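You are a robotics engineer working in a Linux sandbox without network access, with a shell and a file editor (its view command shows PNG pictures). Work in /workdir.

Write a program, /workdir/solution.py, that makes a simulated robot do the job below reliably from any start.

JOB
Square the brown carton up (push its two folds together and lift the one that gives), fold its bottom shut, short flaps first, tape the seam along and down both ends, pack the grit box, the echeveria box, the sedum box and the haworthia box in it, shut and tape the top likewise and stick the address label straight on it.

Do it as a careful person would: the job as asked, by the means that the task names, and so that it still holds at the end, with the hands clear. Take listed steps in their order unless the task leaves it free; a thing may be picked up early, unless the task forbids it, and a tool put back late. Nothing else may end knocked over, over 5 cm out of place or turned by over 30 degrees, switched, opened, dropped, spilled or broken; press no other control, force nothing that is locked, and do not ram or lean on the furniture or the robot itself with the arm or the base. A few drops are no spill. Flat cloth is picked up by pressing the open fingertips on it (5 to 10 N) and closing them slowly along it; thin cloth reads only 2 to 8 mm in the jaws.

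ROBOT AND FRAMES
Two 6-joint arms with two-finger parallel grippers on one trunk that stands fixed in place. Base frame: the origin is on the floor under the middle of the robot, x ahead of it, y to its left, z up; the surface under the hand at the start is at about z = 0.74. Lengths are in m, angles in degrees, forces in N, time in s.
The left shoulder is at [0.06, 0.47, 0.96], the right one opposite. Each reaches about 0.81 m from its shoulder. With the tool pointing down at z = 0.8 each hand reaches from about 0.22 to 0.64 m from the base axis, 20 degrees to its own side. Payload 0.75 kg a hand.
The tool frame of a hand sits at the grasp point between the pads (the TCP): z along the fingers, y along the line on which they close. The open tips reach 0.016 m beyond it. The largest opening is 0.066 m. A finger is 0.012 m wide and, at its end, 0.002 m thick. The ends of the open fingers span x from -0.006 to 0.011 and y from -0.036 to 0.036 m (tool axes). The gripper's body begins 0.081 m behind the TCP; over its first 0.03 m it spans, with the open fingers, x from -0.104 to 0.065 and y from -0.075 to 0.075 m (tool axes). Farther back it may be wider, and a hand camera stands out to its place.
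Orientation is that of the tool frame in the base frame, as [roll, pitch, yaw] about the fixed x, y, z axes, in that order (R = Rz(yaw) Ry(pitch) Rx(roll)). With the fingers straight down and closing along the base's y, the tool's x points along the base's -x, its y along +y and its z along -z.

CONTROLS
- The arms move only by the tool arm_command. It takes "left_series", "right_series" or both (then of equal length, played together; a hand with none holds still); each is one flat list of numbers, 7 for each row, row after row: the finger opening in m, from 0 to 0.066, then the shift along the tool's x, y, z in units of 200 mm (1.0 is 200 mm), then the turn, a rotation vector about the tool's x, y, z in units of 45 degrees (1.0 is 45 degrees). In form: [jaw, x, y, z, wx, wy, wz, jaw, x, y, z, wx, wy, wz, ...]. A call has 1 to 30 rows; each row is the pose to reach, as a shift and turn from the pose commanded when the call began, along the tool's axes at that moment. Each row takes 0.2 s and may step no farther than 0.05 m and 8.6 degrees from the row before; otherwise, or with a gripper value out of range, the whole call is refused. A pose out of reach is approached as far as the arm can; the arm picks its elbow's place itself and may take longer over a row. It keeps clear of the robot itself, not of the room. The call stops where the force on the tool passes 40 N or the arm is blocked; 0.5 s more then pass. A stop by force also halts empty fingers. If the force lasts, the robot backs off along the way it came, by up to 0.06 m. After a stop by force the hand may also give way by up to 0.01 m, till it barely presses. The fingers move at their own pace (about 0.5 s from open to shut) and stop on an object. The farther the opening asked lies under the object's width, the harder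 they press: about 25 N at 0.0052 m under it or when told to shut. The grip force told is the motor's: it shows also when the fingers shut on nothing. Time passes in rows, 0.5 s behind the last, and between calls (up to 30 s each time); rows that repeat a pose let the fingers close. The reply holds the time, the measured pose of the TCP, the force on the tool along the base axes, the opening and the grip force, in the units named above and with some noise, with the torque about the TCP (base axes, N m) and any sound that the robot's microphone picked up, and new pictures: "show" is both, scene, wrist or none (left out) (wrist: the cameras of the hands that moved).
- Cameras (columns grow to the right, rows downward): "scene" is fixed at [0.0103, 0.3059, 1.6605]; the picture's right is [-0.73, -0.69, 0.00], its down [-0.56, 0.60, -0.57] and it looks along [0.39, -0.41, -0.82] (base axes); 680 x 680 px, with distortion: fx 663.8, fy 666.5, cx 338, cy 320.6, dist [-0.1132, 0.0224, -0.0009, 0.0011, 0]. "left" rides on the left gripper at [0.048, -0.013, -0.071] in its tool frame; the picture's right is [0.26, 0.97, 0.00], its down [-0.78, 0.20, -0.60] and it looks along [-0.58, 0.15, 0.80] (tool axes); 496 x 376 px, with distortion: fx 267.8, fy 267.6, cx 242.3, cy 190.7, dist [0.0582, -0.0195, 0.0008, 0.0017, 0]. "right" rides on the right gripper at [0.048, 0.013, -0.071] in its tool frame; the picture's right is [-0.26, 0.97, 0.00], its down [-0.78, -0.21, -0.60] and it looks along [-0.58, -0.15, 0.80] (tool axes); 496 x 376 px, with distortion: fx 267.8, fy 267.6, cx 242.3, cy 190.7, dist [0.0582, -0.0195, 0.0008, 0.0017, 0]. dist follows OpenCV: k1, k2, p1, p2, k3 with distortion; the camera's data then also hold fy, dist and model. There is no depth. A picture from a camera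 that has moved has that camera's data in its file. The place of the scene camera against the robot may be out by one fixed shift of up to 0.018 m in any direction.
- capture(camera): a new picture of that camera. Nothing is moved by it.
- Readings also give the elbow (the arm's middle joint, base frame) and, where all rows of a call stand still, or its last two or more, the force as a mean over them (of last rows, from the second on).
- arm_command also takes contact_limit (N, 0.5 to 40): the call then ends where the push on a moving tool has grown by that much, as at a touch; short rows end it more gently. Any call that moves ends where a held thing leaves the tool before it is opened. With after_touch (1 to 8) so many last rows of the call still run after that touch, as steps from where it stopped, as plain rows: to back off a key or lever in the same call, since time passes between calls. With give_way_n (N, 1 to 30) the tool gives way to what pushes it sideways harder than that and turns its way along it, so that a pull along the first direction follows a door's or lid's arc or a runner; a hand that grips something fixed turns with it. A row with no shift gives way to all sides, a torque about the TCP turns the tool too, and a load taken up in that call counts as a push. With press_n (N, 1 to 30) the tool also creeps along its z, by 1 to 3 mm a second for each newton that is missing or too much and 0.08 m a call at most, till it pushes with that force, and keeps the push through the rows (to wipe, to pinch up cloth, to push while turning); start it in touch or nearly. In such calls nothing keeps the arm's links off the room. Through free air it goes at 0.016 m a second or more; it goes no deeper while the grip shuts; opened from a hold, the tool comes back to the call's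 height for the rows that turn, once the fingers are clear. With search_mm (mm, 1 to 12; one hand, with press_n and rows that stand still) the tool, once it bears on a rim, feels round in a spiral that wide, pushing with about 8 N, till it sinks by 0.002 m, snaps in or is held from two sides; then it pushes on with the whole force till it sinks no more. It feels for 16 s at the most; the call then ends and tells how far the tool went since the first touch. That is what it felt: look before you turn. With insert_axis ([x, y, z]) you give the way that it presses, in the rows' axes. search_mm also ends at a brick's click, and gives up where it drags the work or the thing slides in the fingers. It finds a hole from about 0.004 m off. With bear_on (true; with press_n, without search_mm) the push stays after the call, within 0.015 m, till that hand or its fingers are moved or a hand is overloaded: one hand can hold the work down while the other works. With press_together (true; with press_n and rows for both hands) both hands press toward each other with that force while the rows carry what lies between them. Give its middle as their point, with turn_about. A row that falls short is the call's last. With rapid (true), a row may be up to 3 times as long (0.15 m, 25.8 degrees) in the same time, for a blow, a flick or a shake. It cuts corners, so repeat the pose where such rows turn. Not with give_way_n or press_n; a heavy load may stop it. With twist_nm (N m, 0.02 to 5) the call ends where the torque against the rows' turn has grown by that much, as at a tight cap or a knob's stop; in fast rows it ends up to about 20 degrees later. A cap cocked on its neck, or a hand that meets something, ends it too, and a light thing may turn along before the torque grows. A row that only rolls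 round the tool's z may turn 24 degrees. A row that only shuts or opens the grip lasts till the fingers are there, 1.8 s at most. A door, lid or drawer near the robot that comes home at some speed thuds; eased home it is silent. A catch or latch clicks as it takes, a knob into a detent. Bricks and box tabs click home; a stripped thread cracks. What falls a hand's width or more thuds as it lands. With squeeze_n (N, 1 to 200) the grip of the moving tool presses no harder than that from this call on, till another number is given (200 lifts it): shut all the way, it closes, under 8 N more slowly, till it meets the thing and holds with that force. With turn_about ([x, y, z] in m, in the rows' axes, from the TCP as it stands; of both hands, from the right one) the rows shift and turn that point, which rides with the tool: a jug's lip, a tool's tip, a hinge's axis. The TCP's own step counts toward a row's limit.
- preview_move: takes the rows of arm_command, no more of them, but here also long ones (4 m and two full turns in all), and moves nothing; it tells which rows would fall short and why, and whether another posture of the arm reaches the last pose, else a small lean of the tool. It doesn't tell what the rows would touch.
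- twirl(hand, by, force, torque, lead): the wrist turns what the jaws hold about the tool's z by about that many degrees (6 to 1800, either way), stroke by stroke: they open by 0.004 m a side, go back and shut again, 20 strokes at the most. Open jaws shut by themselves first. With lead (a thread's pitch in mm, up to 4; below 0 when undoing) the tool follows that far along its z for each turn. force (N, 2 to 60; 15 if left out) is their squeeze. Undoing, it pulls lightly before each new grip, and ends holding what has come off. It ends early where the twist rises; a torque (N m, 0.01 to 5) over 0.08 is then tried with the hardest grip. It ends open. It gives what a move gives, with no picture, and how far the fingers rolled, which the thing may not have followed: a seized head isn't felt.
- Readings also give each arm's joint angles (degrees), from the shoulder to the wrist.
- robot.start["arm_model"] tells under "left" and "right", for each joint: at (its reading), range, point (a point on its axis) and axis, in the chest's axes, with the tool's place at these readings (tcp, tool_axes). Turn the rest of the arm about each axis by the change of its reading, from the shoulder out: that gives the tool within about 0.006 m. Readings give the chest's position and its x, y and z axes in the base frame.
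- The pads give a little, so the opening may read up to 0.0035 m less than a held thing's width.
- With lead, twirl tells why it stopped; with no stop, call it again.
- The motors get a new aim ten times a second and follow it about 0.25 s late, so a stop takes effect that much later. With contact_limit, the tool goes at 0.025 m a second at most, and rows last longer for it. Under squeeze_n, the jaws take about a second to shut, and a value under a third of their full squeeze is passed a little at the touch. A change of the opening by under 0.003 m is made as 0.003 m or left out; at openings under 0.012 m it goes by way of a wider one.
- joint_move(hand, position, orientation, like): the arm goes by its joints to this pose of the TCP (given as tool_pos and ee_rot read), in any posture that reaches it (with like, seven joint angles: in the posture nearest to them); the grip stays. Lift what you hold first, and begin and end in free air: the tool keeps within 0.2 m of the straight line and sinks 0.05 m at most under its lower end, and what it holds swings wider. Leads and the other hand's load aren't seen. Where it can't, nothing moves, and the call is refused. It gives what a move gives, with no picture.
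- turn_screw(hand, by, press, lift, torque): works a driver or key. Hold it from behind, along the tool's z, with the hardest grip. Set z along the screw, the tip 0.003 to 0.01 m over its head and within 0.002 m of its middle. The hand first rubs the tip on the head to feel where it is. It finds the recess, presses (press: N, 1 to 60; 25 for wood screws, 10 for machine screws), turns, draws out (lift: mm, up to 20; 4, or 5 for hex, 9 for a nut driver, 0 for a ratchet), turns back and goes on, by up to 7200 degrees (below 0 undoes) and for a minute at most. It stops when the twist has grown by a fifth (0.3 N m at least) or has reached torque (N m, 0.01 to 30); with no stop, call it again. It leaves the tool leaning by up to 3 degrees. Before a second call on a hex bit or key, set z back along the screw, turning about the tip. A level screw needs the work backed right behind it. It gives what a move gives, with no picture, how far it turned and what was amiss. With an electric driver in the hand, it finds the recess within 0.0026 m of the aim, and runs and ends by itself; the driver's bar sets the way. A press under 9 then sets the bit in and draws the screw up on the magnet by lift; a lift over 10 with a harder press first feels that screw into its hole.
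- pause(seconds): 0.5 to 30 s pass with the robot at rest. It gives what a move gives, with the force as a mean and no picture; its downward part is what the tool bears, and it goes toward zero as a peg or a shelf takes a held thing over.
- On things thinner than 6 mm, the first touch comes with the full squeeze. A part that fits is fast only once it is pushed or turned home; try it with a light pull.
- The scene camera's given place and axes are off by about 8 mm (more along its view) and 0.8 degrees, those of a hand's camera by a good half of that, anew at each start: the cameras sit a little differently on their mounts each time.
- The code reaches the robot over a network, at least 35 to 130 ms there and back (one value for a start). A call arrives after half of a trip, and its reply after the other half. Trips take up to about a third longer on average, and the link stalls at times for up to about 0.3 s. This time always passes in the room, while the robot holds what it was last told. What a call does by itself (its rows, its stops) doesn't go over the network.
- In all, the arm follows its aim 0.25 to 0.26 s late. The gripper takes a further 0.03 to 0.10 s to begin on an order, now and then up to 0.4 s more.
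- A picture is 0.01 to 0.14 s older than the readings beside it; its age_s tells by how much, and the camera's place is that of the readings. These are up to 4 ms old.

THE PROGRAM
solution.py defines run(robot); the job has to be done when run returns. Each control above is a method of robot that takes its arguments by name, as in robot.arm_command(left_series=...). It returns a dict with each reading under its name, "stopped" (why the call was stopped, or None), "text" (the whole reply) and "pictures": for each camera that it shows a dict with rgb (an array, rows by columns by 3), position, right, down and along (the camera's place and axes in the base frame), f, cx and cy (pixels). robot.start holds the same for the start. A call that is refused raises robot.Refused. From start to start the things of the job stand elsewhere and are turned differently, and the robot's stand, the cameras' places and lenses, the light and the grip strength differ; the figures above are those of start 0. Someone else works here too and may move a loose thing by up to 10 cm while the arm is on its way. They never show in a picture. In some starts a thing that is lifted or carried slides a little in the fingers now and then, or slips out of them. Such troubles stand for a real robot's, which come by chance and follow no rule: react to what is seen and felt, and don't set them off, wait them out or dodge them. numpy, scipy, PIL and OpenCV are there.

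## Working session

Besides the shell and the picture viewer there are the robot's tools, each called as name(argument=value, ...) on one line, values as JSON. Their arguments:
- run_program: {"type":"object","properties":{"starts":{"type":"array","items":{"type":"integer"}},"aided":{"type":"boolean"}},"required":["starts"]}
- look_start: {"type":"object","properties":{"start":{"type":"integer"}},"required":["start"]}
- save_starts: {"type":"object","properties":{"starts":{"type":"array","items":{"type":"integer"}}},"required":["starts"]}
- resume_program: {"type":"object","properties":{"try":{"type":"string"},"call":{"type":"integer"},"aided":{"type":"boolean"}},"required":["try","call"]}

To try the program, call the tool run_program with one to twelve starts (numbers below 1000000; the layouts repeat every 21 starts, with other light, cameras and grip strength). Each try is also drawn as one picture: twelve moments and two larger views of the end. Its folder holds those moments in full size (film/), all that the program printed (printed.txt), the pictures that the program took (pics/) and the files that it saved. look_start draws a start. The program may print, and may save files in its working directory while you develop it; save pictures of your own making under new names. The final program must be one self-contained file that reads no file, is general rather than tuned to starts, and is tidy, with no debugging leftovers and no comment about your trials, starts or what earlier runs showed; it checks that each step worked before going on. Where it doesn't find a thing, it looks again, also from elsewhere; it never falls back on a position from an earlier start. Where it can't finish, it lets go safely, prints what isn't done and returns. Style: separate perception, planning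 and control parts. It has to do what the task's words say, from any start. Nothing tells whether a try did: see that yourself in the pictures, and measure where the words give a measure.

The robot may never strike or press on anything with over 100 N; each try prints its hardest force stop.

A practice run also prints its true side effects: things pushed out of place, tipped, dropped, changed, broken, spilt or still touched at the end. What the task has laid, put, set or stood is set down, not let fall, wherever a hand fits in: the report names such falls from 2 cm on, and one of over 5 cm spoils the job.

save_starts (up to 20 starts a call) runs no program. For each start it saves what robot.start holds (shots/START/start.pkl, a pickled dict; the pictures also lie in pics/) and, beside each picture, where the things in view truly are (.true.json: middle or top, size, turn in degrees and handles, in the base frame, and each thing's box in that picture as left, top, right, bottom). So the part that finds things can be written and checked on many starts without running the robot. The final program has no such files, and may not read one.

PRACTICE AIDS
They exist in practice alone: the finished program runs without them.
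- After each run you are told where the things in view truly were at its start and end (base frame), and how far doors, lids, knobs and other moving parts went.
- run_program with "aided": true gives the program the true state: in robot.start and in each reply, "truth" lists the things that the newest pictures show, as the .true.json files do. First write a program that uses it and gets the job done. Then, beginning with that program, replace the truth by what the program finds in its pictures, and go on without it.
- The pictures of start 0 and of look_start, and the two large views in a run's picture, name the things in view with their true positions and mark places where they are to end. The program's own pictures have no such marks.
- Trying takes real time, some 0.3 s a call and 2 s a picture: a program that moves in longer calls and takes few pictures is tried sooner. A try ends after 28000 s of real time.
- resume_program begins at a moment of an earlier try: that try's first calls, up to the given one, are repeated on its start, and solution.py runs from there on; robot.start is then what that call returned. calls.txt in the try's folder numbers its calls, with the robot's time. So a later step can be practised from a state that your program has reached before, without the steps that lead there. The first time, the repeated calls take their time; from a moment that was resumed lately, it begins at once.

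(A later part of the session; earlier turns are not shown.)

run_program(starts=[57,58,60,61,62,65,69,80], aided=false)

```text
start 57: the program ran to its end; ended at 1335 s after 850 calls; force stops 0; side effects: none; picture: runs/083_start57/film.png
truly, at the start (base frame, m): grit box middle [0.39, 0.123, 0.756], turned 133.0 degrees; brown carton inside top [0.438, -0.155, 0.818], turned -90.0 degrees; echeveria box middle [0.631, 0.172, 0.76], turned -7.0 degrees; sedum box middle [0.515, 0.208, 0.76], turned 31.0 degrees; haworthia box middle [0.513, 0.071, 0.76], turned 163.0 degrees; address label middle [0.628, 0.07, 0.815], turned -90.0 degrees; brown carton left bottom flap middle [0.398, -0.12, 0.748], turned to 0.0 degrees (shut 90.0, open 0.0); brown carton front bottom flap middle [0.394, -0.155, 0.742], turned to 0.0 degrees (shut 90.0, open 0.0); brown carton left wall middle [0.48, -0.12, 0.748], turned to 2.0 degrees (shut 90.0, open 0.0); label feeder middle [0.661, 0.07, 0.777], turned -90.0 degrees; brown carton back bottom flap middle [0.394, -0.305, 0.751], turned to 0.0 degrees (shut 90.0, open 0.0); brown carton left top flap middle [0.562, -0.12, 0.748], turned to 0.0 degrees (shut 90.0, open 0.0); brown carton back wall middle [0.48, -0.305, 0.751], turned to 178.0 degrees (shut 90.0, open 0.0); brown carton right bottom flap middle [0.397, -0.34, 0.744], turned to -0.0 degrees (shut 90.0, open 0.0); brown carton front top flap middle [0.566, -0.155, 0.742], turned to 0.0 degrees (shut 90.0, open 0.0); brown carton right wall middle [0.48, -0.34, 0.744], turned to 2.0 degrees (shut 90.0, open 0.0)
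truly, at the end (base frame, m): brown carton middle [0.475, -0.11, 0.79], turned -44.0 degrees; address label middle [0.441, -0.138, 0.841], turned -135.0 degrees; red tape gun middle [0.532, -0.562, 0.769], turned 13.0 degrees; brown carton back top flap middle [0.391, -0.189, 0.838], turned to 90.2 degrees (shut 90.0, open 0.0); brown carton right top flap middle [0.474, -0.214, 0.834], turned to 89.9 degrees (shut 90.0, open 0.0); brown carton back wall middle [0.364, -0.216, 0.79], turned to 87.8 degrees (shut 90.0, open 0.0); brown carton right wall middle [0.5, -0.242, 0.79], turned to 92.2 degrees (shut 90.0, open 0.0)
truly, parts that move: brown carton left bottom flap turns from 90 (shut) to 0 (open) degrees: 0 at the start, 0 to 136.4 on the way, 89.7 at the end; brown carton front bottom flap turns from 90 (shut) to 0 (open) degrees: 0 at the start, -2.2 to 90.3 on the way, 90 at the end; brown carton left wall turns from 90 (shut) to 0 (open) degrees: 2 at the start, 2 to 135 on the way, 92.2 at the end; brown carton back bottom flap turns from 90 (shut) to 0 (open) degrees: 0 at the start, -3.6 to 90.3 on the way, 90 at the end; brown carton left top flap turns from 90 (shut) to 0 (open) degrees: 0 at the start, 0 to 127 on the way, 89.9 at the end; brown carton back wall turns from 90 (shut) to 0 (open) degrees: 178 at the start, 45 to 178 on the way, 87.8 at the end; brown carton right bottom flap turns from 90 (shut) to 0 (open) degrees: -0 at the start, -0 to 133.1 on the way, 89.7 at the end; brown carton front top flap turns from 90 (shut) to 0 (open) degrees: 0 at the start, -49.8 to 90.2 on the way, 90.1 at the end
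Could not pack the grit box: a move was stopped: stopped in row 5 (left hand): the held thing left the tool; the commanded pose is now the measured one.
The job is done.

start 58: the program ran to its end; ended at 1390 s after 877 calls; force stops 0; side effects: none; picture: runs/083_start58/film.png
truly, at the start (base frame, m): brown carton middle [0.421, -0.11, 0.742], turned -94.0 degrees; grit box middle [0.462, 0.215, 0.756], turned 92.0 degrees; brown carton inside top [0.379, -0.107, 0.818], turned -94.0 degrees; echeveria box middle [0.399, 0.086, 0.76], turned -21.0 degrees; sedum box middle [0.579, 0.234, 0.76], turned 44.0 degrees; haworthia box middle [0.542, 0.077, 0.76], turned 66.0 degrees; address label middle [0.646, 0.071, 0.815], turned -68.0 degrees; brown carton back wall middle [0.411, -0.259, 0.751], turned to 178.0 degrees (shut 90.0, open 0.0); brown carton front bottom flap middle [0.335, -0.104, 0.742], turned to 0.0 degrees (shut 90.0, open 0.0); brown carton back bottom flap middle [0.325, -0.254, 0.751], turned to 0.0 degrees (shut 90.0, open 0.0); brown carton left wall middle [0.423, -0.075, 0.748], turned to 2.0 degrees (shut 90.0, open 0.0); brown carton left bottom flap middle [0.341, -0.069, 0.748], turned to 0.0 degrees (shut 90.0, open 0.0); brown carton front top flap middle [0.507, -0.115, 0.742], turned to 0.0 degrees (shut 90.0, open 0.0); brown carton back top flap middle [0.497, -0.265, 0.751], turned to 0.0 degrees (shut 90.0, open 0.0); brown carton left top flap middle [0.505, -0.08, 0.748], turned to 0.0 degrees (shut 90.0, open 0.0); label feeder middle [0.677, 0.083, 0.777], turned -68.0 degrees
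truly, at the end (base frame, m): brown carton middle [0.471, -0.102, 0.79], turned -46.0 degrees; address label middle [0.44, -0.126, 0.84], turned -138.0 degrees; red tape gun middle [0.55, -0.53, 0.769], turned 4.0 degrees; brown carton right top flap middle [0.466, -0.206, 0.834], turned to 90.0 degrees (shut 90.0, open 0.0); brown carton back top flap middle [0.384, -0.179, 0.838], turned to 90.2 degrees (shut 90.0, open 0.0); brown carton back wall middle [0.357, -0.205, 0.79], turned to 88.0 degrees (shut 90.0, open 0.0); brown carton right wall middle [0.492, -0.234, 0.79], turned to 92.0 degrees (shut 90.0, open 0.0)
truly, parts that move: brown carton back wall turns from 90 (shut) to 0 (open) degrees: 178 at the start, 45 to 178 on the way, 88 at the end; brown carton front bottom flap turns from 90 (shut) to 0 (open) degrees: 0 at the start, -1 to 90.3 on the way, 90 at the end; brown carton back bottom flap turns from 90 (shut) to 0 (open) degrees: 0 at the start, -2.2 to 90.3 on the way, 90 at the end; brown carton left wall turns from 90 (shut) to 0 (open) degrees: 2 at the start, 2 to 135 on the way, 92 at the end; brown carton left bottom flap turns from 90 (shut) to 0 (open) degrees: 0 at the start, 0 to 131.7 on the way, 89.7 at the end; brown carton front top flap turns from 90 (shut) to 0 (open) degrees: 0 at the start, -43.4 to 90.3 on the way, 90.3 at the end; brown carton back top flap turns from 90 (shut) to 0 (open) degrees: 0 at the start, -74.1 to 90.3 on the way, 90.2 at the end; brown carton left top flap turns from 90 (shut) to 0 (open) degrees: 0 at the start, 0 to 126.9 on the way, 90 at the end
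The job is done.

start 60: the program ran to its end; ended at 1218 s after 783 calls; force stops 0; side effects: none; picture: runs/083_start60/film.png
truly, at the start (base frame, m): brown carton middle [0.489, -0.033, 0.742], turned -74.0 degrees; grit box middle [0.289, 0.307, 0.756], turned -157.0 degrees; brown carton inside top [0.449, -0.045, 0.818], turned -74.0 degrees; echeveria box middle [0.346, 0.147, 0.76], turned -1.0 degrees; sedum box middle [0.483, 0.316, 0.76], turned -99.0 degrees; haworthia box middle [0.502, 0.22, 0.76], turned -12.0 degrees; address label middle [0.632, 0.138, 0.815], turned -81.0 degrees; brown carton left bottom flap middle [0.4, -0.022, 0.748], turned to 0.0 degrees (shut 90.0, open 0.0); brown carton front bottom flap middle [0.406, -0.057, 0.742], turned to 0.0 degrees (shut 90.0, open 0.0); brown carton left wall middle [0.479, 0.001, 0.748], turned to 2.0 degrees (shut 90.0, open 0.0); brown carton back bottom flap middle [0.449, -0.201, 0.751], turned to 0.0 degrees (shut 90.0, open 0.0); brown carton left top flap middle [0.558, 0.024, 0.748], turned to 0.0 degrees (shut 90.0, open 0.0); brown carton front top flap middle [0.572, -0.008, 0.742], turned to 0.0 degrees (shut 90.0, open 0.0); brown carton back wall middle [0.532, -0.177, 0.751], turned to 178.0 degrees (shut 90.0, open 0.0); brown carton back top flap middle [0.614, -0.152, 0.751], turned to 0.0 degrees (shut 90.0, open 0.0); label feeder middle [0.664, 0.144, 0.777], turned -81.0 degrees
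truly, at the end (base frame, m): brown carton middle [0.461, -0.105, 0.79], turned -46.0 degrees; address label middle [0.429, -0.13, 0.84], turned -135.0 degrees; brown carton right top flap middle [0.457, -0.208, 0.834], turned to 89.9 degrees (shut 90.0, open 0.0); red tape gun middle [0.548, -0.416, 0.769], turned 25.0 degrees; brown carton back top flap middle [0.375, -0.181, 0.838], turned to 90.2 degrees (shut 90.0, open 0.0); brown carton back wall middle [0.347, -0.208, 0.79], turned to 87.9 degrees (shut 90.0, open 0.0); brown carton right wall middle [0.482, -0.237, 0.79], turned to 92.1 degrees (shut 90.0, open 0.0)
truly, parts that move: brown carton left bottom flap turns from 90 (shut) to 0 (open) degrees: 0 at the start, 0 to 130.7 on the way, 89.7 at the end; brown carton front bottom flap turns from 90 (shut) to 0 (open) degrees: 0 at the start, -1.5 to 90.3 on the way, 90 at the end; brown carton left wall turns from 90 (shut) to 0 (open) degrees: 2 at the start, 2 to 135 on the way, 92.1 at the end; brown carton back bottom flap turns from 90 (shut) to 0 (open) degrees: 0 at the start, -1.4 to 90.3 on the way, 90 at the end; brown carton left top flap turns from 90 (shut) to 0 (open) degrees: 0 at the start, 0 to 126.9 on the way, 89.9 at the end; brown carton front top flap turns from 90 (shut) to 0 (open) degrees: 0 at the start, -44.5 to 90.2 on the way, 90.2 at the end; brown carton back wall turns from 90 (shut) to 0 (open) degrees: 178 at the start, 45 to 178 on the way, 87.9 at the end; brown carton back top flap turns from 90 (shut) to 0 (open) degrees: 0 at the start, -73.4 to 90.3 on the way, 90.2 at the end
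The job is done.

start 61: the program ran to its end; ended at 1392 s after 920 calls; force stops 0; side effects: none; picture: runs/083_start61/film.png
truly, at the start (base frame, m): brown carton middle [0.48, -0.155, 0.742], turned -90.0 degrees; grit box middle [0.416, 0.211, 0.756], turned -53.0 degrees; brown carton inside top [0.438, -0.155, 0.818], turned -90.0 degrees; echeveria box middle [0.547, 0.202, 0.76], turned -17.0 degrees; sedum box middle [0.357, 0.067, 0.76], turned -28.0 degrees; haworthia box middle [0.499, 0.05, 0.76], turned 24.0 degrees; address label middle [0.628, 0.07, 0.815], turned -90.0 degrees; brown carton left bottom flap middle [0.398, -0.12, 0.748], turned to 0.0 degrees (shut 90.0, open 0.0); brown carton front bottom flap middle [0.394, -0.155, 0.742], turned to 0.0 degrees (shut 90.0, open 0.0); brown carton left wall middle [0.48, -0.12, 0.748], turned to 2.0 degrees (shut 90.0, open 0.0); brown carton back bottom flap middle [0.394, -0.305, 0.751], turned to 0.0 degrees (shut 90.0, open 0.0); label feeder middle [0.661, 0.07, 0.777], turned -90.0 degrees; brown carton right bottom flap middle [0.397, -0.34, 0.744], turned to -0.0 degrees (shut 90.0, open 0.0); brown carton back wall middle [0.48, -0.305, 0.751], turned to 178.0 degrees (shut 90.0, open 0.0); brown carton left top flap middle [0.562, -0.12, 0.748], turned to 0.0 degrees (shut 90.0, open 0.0); brown carton front top flap middle [0.566, -0.155, 0.742], turned to 0.0 degrees (shut 90.0, open 0.0)
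truly, at the end (base frame, m): brown carton middle [0.47, -0.108, 0.79], turned -44.0 degrees; address label middle [0.439, -0.137, 0.84], turned -134.0 degrees; red tape gun middle [0.524, -0.559, 0.769], turned 9.0 degrees; brown carton back top flap middle [0.386, -0.188, 0.838], turned to 90.2 degrees (shut 90.0, open 0.0); brown carton right top flap middle [0.469, -0.212, 0.834], turned to 90.0 degrees (shut 90.0, open 0.0); brown carton back wall middle [0.36, -0.215, 0.79], turned to 87.9 degrees (shut 90.0, open 0.0); brown carton right wall middle [0.496, -0.239, 0.79], turned to 92.1 degrees (shut 90.0, open 0.0)
truly, parts that move: brown carton left bottom flap turns from 90 (shut) to 0 (open) degrees: 0 at the start, 0 to 132.6 on the way, 89.7 at the end; brown carton front bottom flap turns from 90 (shut) to 0 (open) degrees: 0 at the start, -3.4 to 90.3 on the way, 90 at the end; brown carton left wall turns from 90 (shut) to 0 (open) degrees: 2 at the start, 2 to 135 on the way, 92.1 at the end; brown carton back bottom flap turns from 90 (shut) to 0 (open) degrees: 0 at the start, -3.3 to 90.3 on the way, 90 at the end; brown carton right bottom flap turns from 90 (shut) to 0 (open) degrees: -0 at the start, -0 to 131.6 on the way, 89.7 at the end; brown carton back wall turns from 90 (shut) to 0 (open) degrees: 178 at the start, 45 to 178 on the way, 87.9 at the end; brown carton left top flap turns from 90 (shut) to 0 (open) degrees: 0 at the start, 0 to 126.9 on the way, 90 at the end; brown carton front top flap turns from 90 (shut) to 0 (open) degrees: 0 at the start, -42.1 to 90.3 on the way, 90.3 at the end
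Could not shut and tape the bottom: a move was stopped: stopped in row 21 (right hand): the held thing left the tool; the commanded pose is now the measured one.
While backing out, the tape gun has left the hand.
Could not pack the grit box: a move was stopped: stopped in row 6 (left hand): the held thing left the tool; the commanded pose is now the measured one.
The job is done.

start 62: the program ran to its end; ended at 1356 s after 909 calls; force stops 0; side effects: none; picture: runs/083_start62/film.png
truly, at the start (base frame, m): grit box middle [0.532, 0.084, 0.756], turned -17.0 degrees; brown carton inside top [0.425, -0.137, 0.818], turned -99.0 degrees; echeveria box middle [0.348, 0.098, 0.76], turned -79.0 degrees; sedum box middle [0.541, 0.26, 0.76], turned -112.0 degrees; haworthia box middle [0.361, 0.239, 0.76], turned 69.0 degrees; address label middle [0.628, 0.12, 0.815], turned -90.0 degrees; brown carton left bottom flap middle [0.391, -0.096, 0.748], turned to 0.0 degrees (shut 90.0, open 0.0); brown carton front bottom flap middle [0.381, -0.13, 0.742], turned to 0.0 degrees (shut 90.0, open 0.0); brown carton left wall middle [0.472, -0.109, 0.748], turned to 2.0 degrees (shut 90.0, open 0.0); brown carton back bottom flap middle [0.357, -0.278, 0.751], turned to 0.0 degrees (shut 90.0, open 0.0); brown carton right bottom flap middle [0.355, -0.313, 0.744], turned to -0.0 degrees (shut 90.0, open 0.0); brown carton back wall middle [0.442, -0.292, 0.751], turned to 178.0 degrees (shut 90.0, open 0.0); brown carton left top flap middle [0.553, -0.122, 0.748], turned to 0.0 degrees (shut 90.0, open 0.0); brown carton front top flap middle [0.552, -0.157, 0.742], turned to 0.0 degrees (shut 90.0, open 0.0); brown carton right wall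 middle [0.437, -0.326, 0.744], turned to 2.0 degrees (shut 90.0, open 0.0); brown carton back top flap middle [0.528, -0.305, 0.751], turned to 0.0 degrees (shut 90.0, open 0.0)
truly, at the end (base frame, m): brown carton middle [0.469, -0.101, 0.79], turned -44.0 degrees; address label middle [0.435, -0.126, 0.84], turned -135.0 degrees; red tape gun middle [0.542, -0.509, 0.769], turned 15.0 degrees; brown carton right top flap middle [0.467, -0.204, 0.834], turned to 89.9 degrees (shut 90.0, open 0.0); brown carton back top flap middle [0.384, -0.179, 0.838], turned to 90.2 degrees (shut 90.0, open 0.0); brown carton back wall middle [0.357, -0.206, 0.79], turned to 87.9 degrees (shut 90.0, open 0.0); brown carton right wall middle [0.493, -0.232, 0.79], turned to 92.1 degrees (shut 90.0, open 0.0)
truly, parts that move: brown carton left bottom flap turns from 90 (shut) to 0 (open) degrees: 0 at the start, 0 to 135 on the way, 89.7 at the end; brown carton front bottom flap turns from 90 (shut) to 0 (open) degrees: 0 at the start, -1.3 to 90.3 on the way, 90 at the end; brown carton left wall turns from 90 (shut) to 0 (open) degrees: 2 at the start, 2 to 135 on the way, 92.1 at the end; brown carton back bottom flap turns from 90 (shut) to 0 (open) degrees: 0 at the start, -2.5 to 90.3 on the way, 90 at the end; brown carton right bottom flap turns from 90 (shut) to 0 (open) degrees: -0 at the start, -0 to 130.5 on the way, 89.7 at the end; brown carton back wall turns from 90 (shut) to 0 (open) degrees: 178 at the start, 45 to 178 on the way, 87.9 at the end; brown carton left top flap turns from 90 (shut) to 0 (open) degrees: 0 at the start, 0 to 127 on the way, 89.9 at the end; brown carton front top flap turns from 90 (shut) to 0 (open) degrees: 0 at the start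, -50.4 to 90.2 on the way, 90.2 at the end
Could not pack the grit box: a move was stopped: stopped in row 6 (left hand): the held thing left the tool; the commanded pose is now the measured one.
The job is done.

start 65: the program ran to its end; ended at 1183 s after 805 calls; force stops 0; side effects: none; picture: runs/083_start65/film.png
truly, at the start (base frame, m): brown carton middle [0.451, -0.049, 0.742], turned -82.0 degrees; grit box middle [0.572, 0.273, 0.756], turned -1.0 degrees; brown carton inside top [0.409, -0.055, 0.818], turned -82.0 degrees; echeveria box middle [0.447, 0.158, 0.76], turned 149.0 degrees; sedum box middle [0.429, 0.274, 0.76], turned 9.0 degrees; haworthia box middle [0.57, 0.145, 0.76], turned -144.0 degrees; address label middle [0.673, 0.179, 0.815], turned -77.0 degrees; brown carton left bottom flap middle [0.364, -0.026, 0.748], turned to 0.0 degrees (shut 90.0, open 0.0); brown carton front bottom flap middle [0.366, -0.061, 0.742], turned to 0.0 degrees (shut 90.0, open 0.0); brown carton left wall middle [0.446, -0.014, 0.748], turned to 2.0 degrees (shut 90.0, open 0.0); brown carton back bottom flap middle [0.387, -0.21, 0.751], turned to 0.0 degrees (shut 90.0, open 0.0); brown carton back wall middle [0.473, -0.197, 0.751], turned to 178.0 degrees (shut 90.0, open 0.0); brown carton right bottom flap middle [0.396, -0.244, 0.744], turned to -0.0 degrees (shut 90.0, open 0.0); brown carton left top flap middle [0.527, -0.002, 0.748], turned to 0.0 degrees (shut 90.0, open 0.0); brown carton right wall middle [0.478, -0.232, 0.744], turned to 2.0 degrees (shut 90.0, open 0.0); brown carton front top flap middle [0.536, -0.036, 0.742], turned to 0.0 degrees (shut 90.0, open 0.0)
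truly, at the end (base frame, m): brown carton middle [0.472, -0.095, 0.79], turned -44.0 degrees; grit box middle [0.481, -0.152, 0.763], turned -43.0 degrees; echeveria box middle [0.41, -0.082, 0.767], turned -45.0 degrees; sedum box middle [0.435, -0.199, 0.767], turned -44.0 degrees; haworthia box middle [0.368, -0.131, 0.767], turned -43.0 degrees; address label middle [0.673, 0.179, 0.815], turned -77.0 degrees; brown carton back top flap middle [0.342, -0.219, 0.866], turned to -42.2 degrees (shut 90.0, open 0.0); brown carton right top flap middle [0.496, -0.225, 0.872], turned to 1.4 degrees (shut 90.0, open 0.0); red tape gun middle [0.558, -0.448, 0.769], turned 11.0 degrees; brown carton back wall middle [0.36, -0.201, 0.79], turned to 87.7 degrees (shut 90.0, open 0.0); brown carton right wall middle [0.496, -0.226, 0.79], turned to 92.3 degrees (shut 90.0, open 0.0)
truly, parts that move: brown carton left bottom flap turns from 90 (shut) to 0 (open) degrees: 0 at the start, 0 to 134.2 on the way, 89.9 at the end; brown carton front bottom flap turns from 90 (shut) to 0 (open) degrees: 0 at the start, -0.7 to 90.3 on the way, 90.2 at the end; brown carton left wall turns from 90 (shut) to 0 (open) degrees: 2 at the start, 2 to 135 on the way, 92.3 at the end; brown carton back bottom flap turns from 90 (shut) to 0 (open) degrees: 0 at the start, -3.3 to 90.3 on the way, 90.2 at the end; brown carton back wall turns from 90 (shut) to 0 (open) degrees: 178 at the start, 45 to 178 on the way, 87.7 at the end; brown carton right bottom flap turns from 90 (shut) to 0 (open) degrees: -0 at the start, -0 to 129.9 on the way, 89.9 at the end; brown carton left top flap turns from 90 (shut) to 0 (open) degrees: 0 at the start, 0 to 1.4 on the way, 1.4 at the end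; brown carton right wall turns from 90 (shut) to 0 (open) degrees: 2 at the start, 2 to 135 on the way, 92.3 at the end
Could not fold the short top flaps: the right arm cannot follow its way from [ 0.55 -0.27  0.95].
Could not fold the short top flaps: the right arm cannot follow its way from [ 0.55 -0.27  0.95].
Could not fold the short top flaps: the right arm cannot follow its way from [ 0.55 -0.27  0.95].
Could not fold the short top flaps: the right arm cannot follow its way from [ 0.55 -0.27  0.95].
Could not fold the short top flaps: the right arm cannot follow its way from [ 0.55 -0.27  0.95].
Could not fold the short top flaps: the right arm cannot follow its way from [ 0.55 -0.27  0.95].
Not done: fold the short top flaps; shut and tape the top; stick the label on; take the hands away.

start 69: the program ran to its end; ended at 1273 s after 833 calls; force stops 0; side effects: none; picture: runs/083_start69/film.png
truly, at the start (base frame, m): brown carton middle [0.485, -0.139, 0.742], turned -104.0 degrees; grit box middle [0.582, 0.19, 0.756], turned -86.0 degrees; brown carton inside top [0.444, -0.128, 0.818], turned -104.0 degrees; echeveria box middle [0.369, 0.156, 0.76], turned -20.0 degrees; sedum box middle [0.471, 0.264, 0.76], turned 117.0 degrees; haworthia box middle [0.503, 0.052, 0.76], turned 179.0 degrees; address label middle [0.662, 0.095, 0.815], turned -79.0 degrees; brown carton left bottom flap middle [0.414, -0.085, 0.748], turned to 0.0 degrees (shut 90.0, open 0.0); brown carton front bottom flap middle [0.401, -0.118, 0.742], turned to 0.0 degrees (shut 90.0, open 0.0); brown carton back bottom flap middle [0.365, -0.263, 0.751], turned to 0.0 degrees (shut 90.0, open 0.0); brown carton left wall middle [0.494, -0.104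, 0.748], turned to 2.0 degrees (shut 90.0, open 0.0); brown carton back wall middle [0.449, -0.284, 0.751], turned to 178.0 degrees (shut 90.0, open 0.0); brown carton left top flap middle [0.574, -0.124, 0.748], turned to 0.0 degrees (shut 90.0, open 0.0); brown carton front top flap middle [0.569, -0.159, 0.742], turned to 0.0 degrees (shut 90.0, open 0.0)
truly, at the end (base frame, m): brown carton middle [0.467, -0.103, 0.79], turned -44.0 degrees; address label middle [0.438, -0.131, 0.84], turned -135.0 degrees; red tape gun middle [0.549, -0.52, 0.769], turned 2.0 degrees; brown carton back top flap middle [0.382, -0.182, 0.838], turned to 90.2 degrees (shut 90.0, open 0.0); brown carton right top flap middle [0.465, -0.207, 0.834], turned to 90.0 degrees (shut 90.0, open 0.0); brown carton back wall middle [0.356, -0.209, 0.79], turned to 87.9 degrees (shut 90.0, open 0.0); brown carton right wall middle [0.491, -0.234, 0.79], turned to 92.1 degrees (shut 90.0, open 0.0)
truly, parts that move: brown carton left bottom flap turns from 90 (shut) to 0 (open) degrees: 0 at the start, 0 to 133.8 on the way, 89.7 at the end; brown carton front bottom flap turns from 90 (shut) to 0 (open) degrees: 0 at the start, -1.3 to 90.3 on the way, 90 at the end; brown carton back bottom flap turns from 90 (shut) to 0 (open) degrees: 0 at the start, -1.4 to 90.3 on the way, 90 at the end; brown carton left wall turns from 90 (shut) to 0 (open) degrees: 2 at the start, 2 to 135 on the way, 92.1 at the end; brown carton back wall turns from 90 (shut) to 0 (open) degrees: 178 at the start, 45 to 178 on the way, 87.9 at the end; brown carton left top flap turns from 90 (shut) to 0 (open) degrees: 0 at the start, 0 to 126.9 on the way, 90 at the end; brown carton front top flap turns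 from 90 (shut) to 0 (open) degrees: 0 at the start, -42.8 to 90.3 on the way, 90.3 at the end; brown carton back top flap turns from 90 (shut) to 0 (open) degrees: 0 at the start, -74.5 to 90.3 on the way, 90.2 at the end
The job is done.

start 80: the program ran to its end; ended at 1387 s after 910 calls; force stops 0; side effects: none; picture: runs/083_start80/film.png
truly, at the start (base frame, m): brown carton middle [0.467, -0.12, 0.742], turned -76.0 degrees; grit box middle [0.533, 0.162, 0.756], turned -110.0 degrees; brown carton inside top [0.427, -0.129, 0.818], turned -76.0 degrees; echeveria box middle [0.41, 0.105, 0.76], turned 63.0 degrees; sedum box middle [0.422, 0.241, 0.76], turned 100.0 degrees; haworthia box middle [0.535, 0.271, 0.76], turned -25.0 degrees; address label middle [0.667, 0.208, 0.815], turned -62.0 degrees; brown carton left bottom flap middle [0.379, -0.105, 0.748], turned to 0.0 degrees (shut 90.0, open 0.0); brown carton front bottom flap middle [0.384, -0.14, 0.742], turned to 0.0 degrees (shut 90.0, open 0.0); brown carton left wall middle [0.459, -0.085, 0.748], turned to 2.0 degrees (shut 90.0, open 0.0); brown carton back bottom flap middle [0.419, -0.286, 0.751], turned to 0.0 degrees (shut 90.0, open 0.0); brown carton left top flap middle [0.539, -0.066, 0.748], turned to 0.0 degrees (shut 90.0, open 0.0); brown carton front top flap middle [0.551, -0.099, 0.742], turned to 0.0 degrees (shut 90.0, open 0.0); brown carton back wall middle [0.503, -0.265, 0.751], turned to 178.0 degrees (shut 90.0, open 0.0); brown carton back top flap middle [0.587, -0.245, 0.751], turned to 0.0 degrees (shut 90.0, open 0.0); red tape gun middle [0.571, -0.429, 0.769], turned 7.0 degrees
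truly, at the end (base frame, m): brown carton middle [0.479, -0.096, 0.79], turned -43.0 degrees; address label middle [0.449, -0.122, 0.841], turned -134.0 degrees; brown carton back top flap middle [0.396, -0.177, 0.838], turned to 90.2 degrees (shut 90.0, open 0.0); brown carton right top flap middle [0.479, -0.2, 0.834], turned to 90.0 degrees (shut 90.0, open 0.0); red tape gun middle [0.584, -0.431, 0.769], turned 9.0 degrees; brown carton back wall middle [0.37, -0.205, 0.79], turned to 88.1 degrees (shut 90.0, open 0.0); brown carton right wall middle [0.506, -0.227, 0.79], turned to 91.9 degrees (shut 90.0, open 0.0)
truly, parts that move: brown carton left bottom flap turns from 90 (shut) to 0 (open) degrees: 0 at the start, 0 to 136 on the way, 89.7 at the end; brown carton front bottom flap turns from 90 (shut) to 0 (open) degrees: 0 at the start, -0.6 to 90.3 on the way, 90 at the end; brown carton left wall turns from 90 (shut) to 0 (open) degrees: 2 at the start, 2 to 135 on the way, 91.9 at the end; brown carton back bottom flap turns from 90 (shut) to 0 (open) degrees: 0 at the start, -0.9 to 90.3 on the way, 90 at the end; brown carton left top flap turns from 90 (shut) to 0 (open) degrees: 0 at the start, 0 to 127 on the way, 90 at the end; brown carton front top flap turns from 90 (shut) to 0 (open) degrees: 0 at the start, -40.6 to 90.3 on the way, 90.3 at the end; brown carton back wall turns from 90 (shut) to 0 (open) degrees: 178 at the start, 45 to 178 on the way, 88.1 at the end; brown carton back top flap turns from 90 (shut) to 0 (open) degrees: 0 at the start, -73.3 to 90.3 on the way, 90.2 at the end
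Could not pack the haworthia box: the left arm was stopped on its way: stopped (left hand): the held thing left the tool; the commanded pose is now the measured one.
The job is done.
```

```bash
cd /workdir; grep -n "def short_flap_way" -A32 src/3b_plans.py; grep -n "def best_posture" -B2 -A40 src/3a_body.py; ls runs/083_start65 runs/083_start65/pics | tail -20
```

```text
218:def short_flap_way(rim, hand):
219-    """From outside a short flap, with it far into the carton, and back out."""
220-    end = END[hand]
221-
222-    def at(angle, roll, away=0.0):
223-        reach = np.interp(angle, (0, 80), (0.062, 0.04))
224-        normal = rim.way(end * cos(angle), 0, sin(angle))
225-        point = rim.at(end * (0.1065 - reach * sin(angle)), 0, reach * cos(angle))
226-        return touch_goal(point + normal * (CARD + away), normal,
227-                          aim(rim.yaw + 90 + 90 * end, np.interp(angle, (45, 110), (35, 18)), roll),
228-                          0 if away else np.interp(angle, (0, 45), (0, 6)))
229-
230-    def way(roll):
231-        return ([at(0, roll, 0.025).shifted(rim.way(0.04 * end, 0, 0.04)), at(0, roll, 0.025)]
232-                + [at(angle, roll) for angle in np.linspace(0, 135, 10)]
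233-                + [at(75, roll, 0.01), at(60, roll, 0.02),
234-                   at(60, roll, 0.02).shifted(rim.way(0.06 * end, 0, 0.05))])
235-
236-    return easiest(hand, map(way, (90, -90)))
237-
238-
239-def wedge_way(rim):
240-    """The open right fingers going down between the short flaps, to keep both under the rim."""
241-    def way(twist):
242-        down = touch_goal(rim.at(0, -0.032, -0.018), UP, aim(rim.yaw - 90 + twist, 0), 0, OPEN)
243-        return [down.shifted(0.115 * UP), down.shifted(0.04 * UP), down]
244-
245-    return easiest("right", map(way, (-20, 20)))
246-
247-
248-def flap_pinch(rim, angle, jaw, back=0.0):
249-    """The left fingers round the far long flap's end, with that flap at the given angle."""
250-    R = rim.R @ rx(angle)
76-
77-
78:def best_posture(hand, goals):
79-    """The first joint angles of the easier way to follow the goals, and its ease."""
80-    paths = [follow(hand, densified(goals), inverse(hand, goals[0].p, goals[0].R, flipped))
81-             for flipped in (False, True)]
82-    path = max(paths, key=lambda path: min(ease(path), 20))
83-    return (None if path is None else path[0]), ease(path)
84-
85-
86-def merit(hand, way, room, spaced=False):
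87-    """How well the arm follows the goals clear of the room: 1 at best, under 0 if it cannot.
88-    Goals that are `spaced` closely enough are checked without those between them."""
89-    best = -math.inf
90-    for flipped in (False, True):
91-        first = inverse(hand, way[0].p, way[0].R, flipped)
92-        if best < 1 and joint_margin(first) > 5:
93-            path = follow(hand, way if spaced else densified(way), first)
94-            if ease(path) > max(0, 10 * best):
95-                gap = min(room.gap(*body_spheres(hand, q, way[0].jaw)) for q in path)
96-                best = max(best, min(1, ease(path) / 10, (gap - 0.003) / 0.012))
97-    return best
98-
99-
100-def steps_between(a, b, shift, turn):
101-    return max(1, math.ceil(norm(b.p - a.p) / shift - 1e-6),
102-               math.ceil(norm(turn_of(a.R.T @ b.R)) / turn - 1e-6))
103-
104-
105-def between(a, b, count):
106-    """`count` evenly spaced goals from just after a up to b."""
107-    turn = turn_of(a.R.T @ b.R)
108-    return [Goal(a.p + (b.p - a.p) * t, a.R @ turned(turn * t), b.jaw,
109-                 a.push + (b.push - a.push) * t, a.twist + (b.twist - a.twist) * t)
110-            for t in np.arange(1, count + 1) / count]
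111-
112-
113-def densified(goals, shift=0.03, turn=10):
114-    out = [goals[0]]
115-    for a, b in zip(goals, goals[1:]):
116-        out += between(a, b, steps_between(a, b, shift, turn))
117-    return out
118-
785_scene.json
785_scene.png
798_left.json
798_left.png
801_right.json
801_right.png
802_scene.json
802_scene.png
815_left.json
815_left.png
818_right.json
818_right.png
819_scene.json
819_scene.png
832_left.json
832_left.png
835_right.json
835_right.png
836_scene.json
836_scene.png
```

View /workdir/runs/083_start61/film.png

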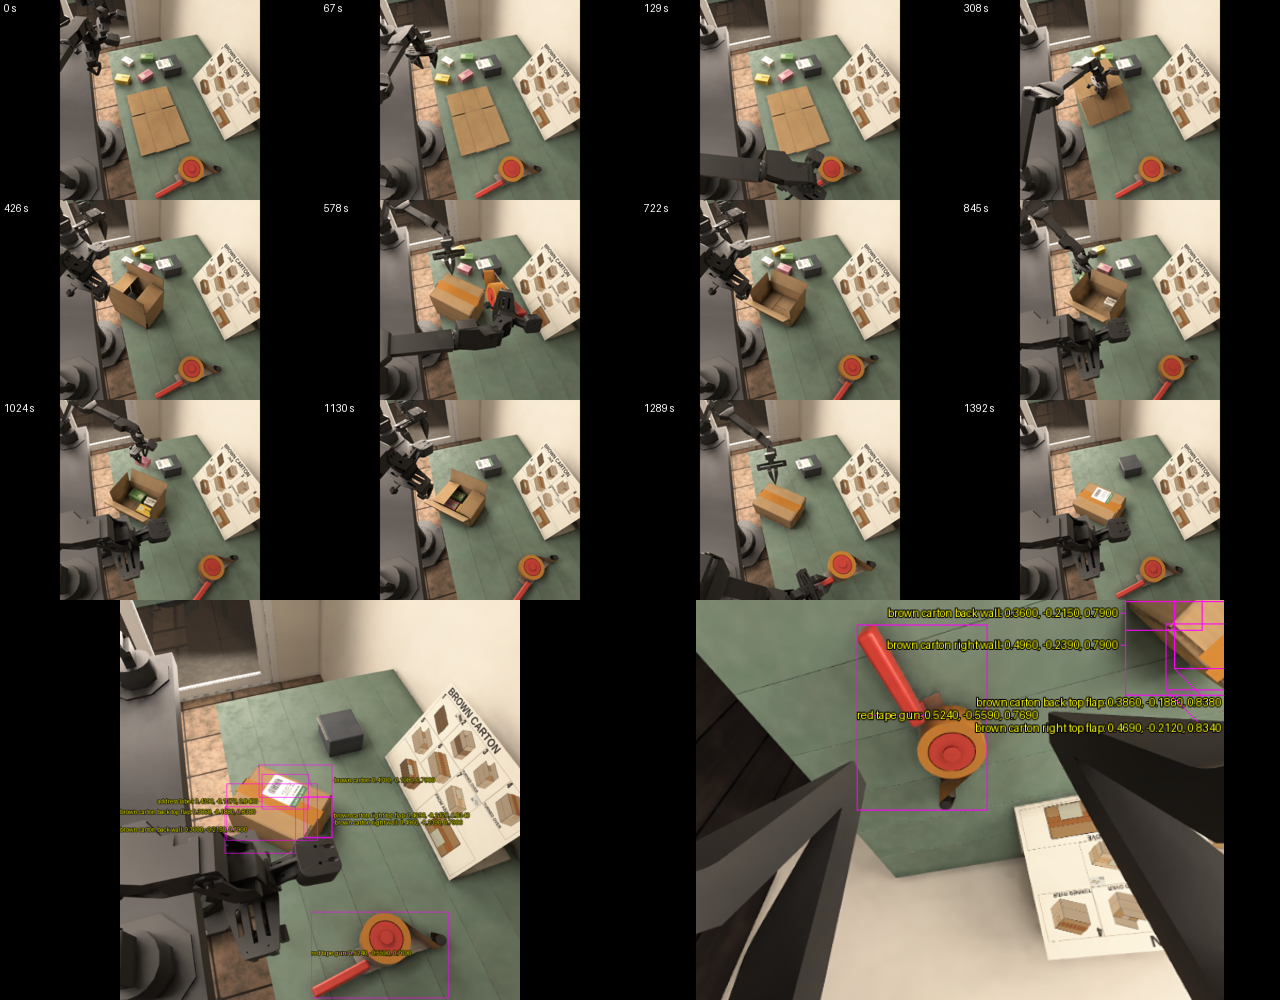

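```bash
cd /workdir && sed -n 1,77p src/3a_body.py && sed -n 118,205p src/3a_body.py && grep -n "def easiest" -A6 src/*.py && cat dev/lib.py
```

```text
# ----------------------------------------------------------------------------
# Planning: the robot's shape, clearances and postures
# ----------------------------------------------------------------------------

def finger_points(jaw, side, depths=(0, 0.015, 0.035, 0.055, 0.075, 0.095)):
    """Points on the edges of one wedge-shaped finger, in the tool's axes."""
    return np.array([(0.0025 + sx * (0.006 + 0.305 * min(d, 0.075)),
                      side * (jaw / 2 + across), TIP - d)
                     for d in depths for sx in (-1, 1)
                     for across in (0.07 * d, 0.002 + 0.384 * min(d, 0.08))])


RAIL = grid_points((-0.035, 0.015), np.linspace(-0.072, 0.072, 7), (-0.081, -0.115))
HOUSING = np.array([(x, y, z) for x, z in ((-0.064, -0.113), (-0.083, -0.104), (-0.102, -0.095),
                                           (-0.118, -0.122), (-0.08, -0.145))
                    for y in (-0.022, 0, 0.022)])
LENS = grid_points((0.04, 0.066), (-0.024, 0.024), (-0.078, -0.1))


PLATFORM = Block(vec(-0.12, 0, 0.8), np.eye(3), vec(0.6, 1.24, 0.066))
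SHOULDER_LIFT = vec(0, 1, 0, 0, 0, 0)
SWEEP = np.radians(vec(0.55, 0.55, 0.45, 0.18, 0.22, 0.08))


@lru_cache
def gripper_points(jaw):
    return np.vstack([finger_points(jaw, -1), finger_points(jaw, 1), RAIL, HOUSING, LENS])


def body_spheres(hand, q, jaw, cargo=np.zeros((0, 3))):
    """Centres and radii of spheres that outline an arm, its gripper and what that holds."""
    tcp, R, elbow, wrist = forward(hand, q)
    hard = np.vstack([gripper_points(round(jaw, 3)), cargo])
    links = np.vstack([np.linspace(tcp - 0.135 * R[:, 2], wrist, 3),
                       np.linspace(wrist, elbow, 8)[1:],
                       np.linspace(elbow, SHOULDER[hand], 6)[1:-1]])
    return (np.vstack([tcp + hard @ R.T, links]),
            np.r_[np.zeros(len(hard)), np.full(len(links), 0.04)])


class Room:
    """What one arm has to keep clear of: blocks, the table and the spheres of the other arm."""

    def __init__(self, blocks, spheres=None):
        blocks = [PLATFORM, *blocks]
        self.centres = np.array([block.centre for block in blocks])[:, None]
        self.axes = np.array([block.R for block in blocks])
        self.halves = np.array([block.size for block in blocks])[:, None] / 2
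        self.spheres = spheres

    def gap(self, points, radii, table=True):
        d = np.abs((points - self.centres) @ self.axes) - self.halves
        gaps = (np.linalg.norm(np.maximum(d, 0), axis=-1) + np.minimum(d.max(-1), 0)).min(0)
        if table:
            gaps = np.minimum(gaps, points[:, 2] - TABLE)
        if self.spheres is not None:
            gaps = np.minimum(gaps, (cdist(points, self.spheres[0]) - self.spheres[1]).min(1) - 0.015)
        return float((gaps - radii).min())


def follow(hand, goals, first):
    """Joint angles along the goals, from those of the first; None if the arm cannot follow."""
    path = [first]
    for goal in goals[1:]:
        if path[-1] is None:
            return None
        path.append(inverse_near(hand, goal.p, goal.R, path[-1]))
    return None if path[-1] is None else np.array(path)


def ease(path):
    """How comfortable a joint path is: degrees left to the limits and to the straight wrist."""
    if path is None:
        return -math.inf
    return min(min(joint_margin(q) for q in path) - 5, np.abs(path[:, 4]).min() - 6)




def joint_way(hand, postures, jaw):
    """Goals along straight lines between joint postures."""
    path = postures[:1]
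    for a, b in zip(postures, postures[1:]):
        path += list(np.linspace(a, b, 2 + int(np.abs((b - a) * SWEEP).sum() / 0.045))[1:])
    return [Goal(*forward(hand, q)[:2], jaw) for q in path]


def find_way(start, end, gap, margin=0.025):
    """Joint angles that lead from start to end in straight legs, with `gap(q)` over the margin
    but for the ends; None if none are found. Two random trees grow toward each other."""
    ends = [(q, gap(q) - 0.002) for q in (start, end)]
    rng = np.random.default_rng(0)

    def is_free(a, b):
        for q in np.linspace(a, b, 2 + int(np.abs((b - a) * SWEEP).sum() / 0.02))[:0:-1]:
            if gap(q) < min(margin, *(g + 0.1 * np.abs((q - e) * SWEEP).sum() for e, g in ends)):
                return False
        return True

    def grow(tree, target):
        nodes = np.array([branch[-1] for branch in tree])
        branch = tree[int(np.abs((nodes - target) * SWEEP).sum(1).argmin())]
        for q in np.linspace(branch[-1], target,
                             2 + int(np.abs((target - branch[-1]) * SWEEP).sum() / 0.12))[1:]:
            if not is_free(branch[-1], q):
                return branch, False
            branch = branch + [q]
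            tree.append(branch)
        return branch, True

    if is_free(start, end):
        return [end]
    for first, last in sorted(itertools.product((0, 8, 16, 24), repeat=2), key=sum)[1:]:
        way = [start, start - first * SHOULDER_LIFT, end - last * SHOULDER_LIFT, end]
        if all(map(is_free, way, way[1:])):
            return [b for a, b in zip(way, way[1:]) if (a != b).any()]
    trees = [[[start]], [[end]]]
    for attempt in range(400):
        k = attempt % 2
        target = (start + (end - start) * rng.random() - 15 * SHOULDER_LIFT
                  + rng.normal(size=6) * vec(15, 20, 20, 20, 20, 20) * (1 + attempt / 150))
        mine, _ = grow(trees[k], np.clip(target, JOINT_LOW + 6, JOINT_HIGH - 6))
        other, met = grow(trees[1 - k], mine[-1])
        if met:
            way, legs = (mine + other[-2::-1])[::1 - 2 * k], []
            while len(way) > 1:
                way = way[next((i for i in range(len(way) - 1, 1, -1)
                                if abs(way[i][4]) > 5 and is_free(way[0], way[i])), 1):]
                legs.append(way[0])
            return legs
    return None


def stops_between(start, end, stride):
    """Joint angles that divide a leg, clear of the straight wrist if that can be done."""
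    least = 1 + int(np.abs((end - start) * SWEEP).sum() / stride)
    return max((np.linspace(start, end, 1 + count)[1:] for count in range(least, least + 3)),
               key=lambda stops: min(8, np.abs(stops[:, 4]).min()))


def hide_robot(view, q, jaw):
    """Mark the pixels of a view that the arms cover."""
    covered = np.zeros(view.free.shape, np.uint8)

    def cover(points):
        local = (points - view.p) @ view.R.T
        shown = local[:, 2] > np.maximum(0.004, 0.62 * np.hypot(local[:, 0], local[:, 1]))
        if shown.sum() > 2:
            cv2.fillConvexPoly(covered, cv2.convexHull(view.project(points[shown]).astype(int)), 1)

    ball = unit(grid_points((-1, 0.01, 1), (-1, 0.01, 1), (-1, 0.01, 1)))
    for hand in HANDS:
        tcp, R, elbow, wrist = forward(hand, q[hand])
        parts = []
        for side in (-1, 1):
            edges = finger_points(jaw[hand], side, np.linspace(0, 0.095, 20)).reshape(-1, 4, 3)
            parts.append(np.linspace(edges[:, :, None], edges[:, None], 8).reshape(-1, 3))
        if hand != view.name:
            parts += [RAIL, HOUSING, LENS]
            for a, b, radius in ((tcp - 0.125 * R[:, 2], wrist, 0.045), (wrist, elbow, 0.045),
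                                 (elbow, SHOULDER[hand], 0.055)):
                cover((np.linspace(a, b, 6)[:, None] + radius * ball).reshape(-1, 3))
        for part in parts:
            cover(tcp + part @ R.T)
    view.free &= cv2.dilate(covered, np.ones((7, 7) if view.name == "scene" else (15, 15))) == 0
src/3b_plans.py:40:def easiest(hand, ways):
src/3b_plans.py-41-    return max(ways, key=lambda way: best_posture(hand, way)[1])
src/3b_plans.py-42-
src/3b_plans.py-43-
src/3b_plans.py-44-def goals_of(legs, hand):
src/3b_plans.py-45-    """A motion is a list of legs; each holds a speed and the goals of the hands that move."""
src/3b_plans.py-46-    return [goal for leg in legs for goal in leg.get(hand, [])]
import sys; sys.path.insert(0, '/workdir/dev')
import build as _b
exec(compile(_b.source(), 'all_src', 'exec'))
np.set_printoptions(precision=4, suppress=True, linewidth=190)
```

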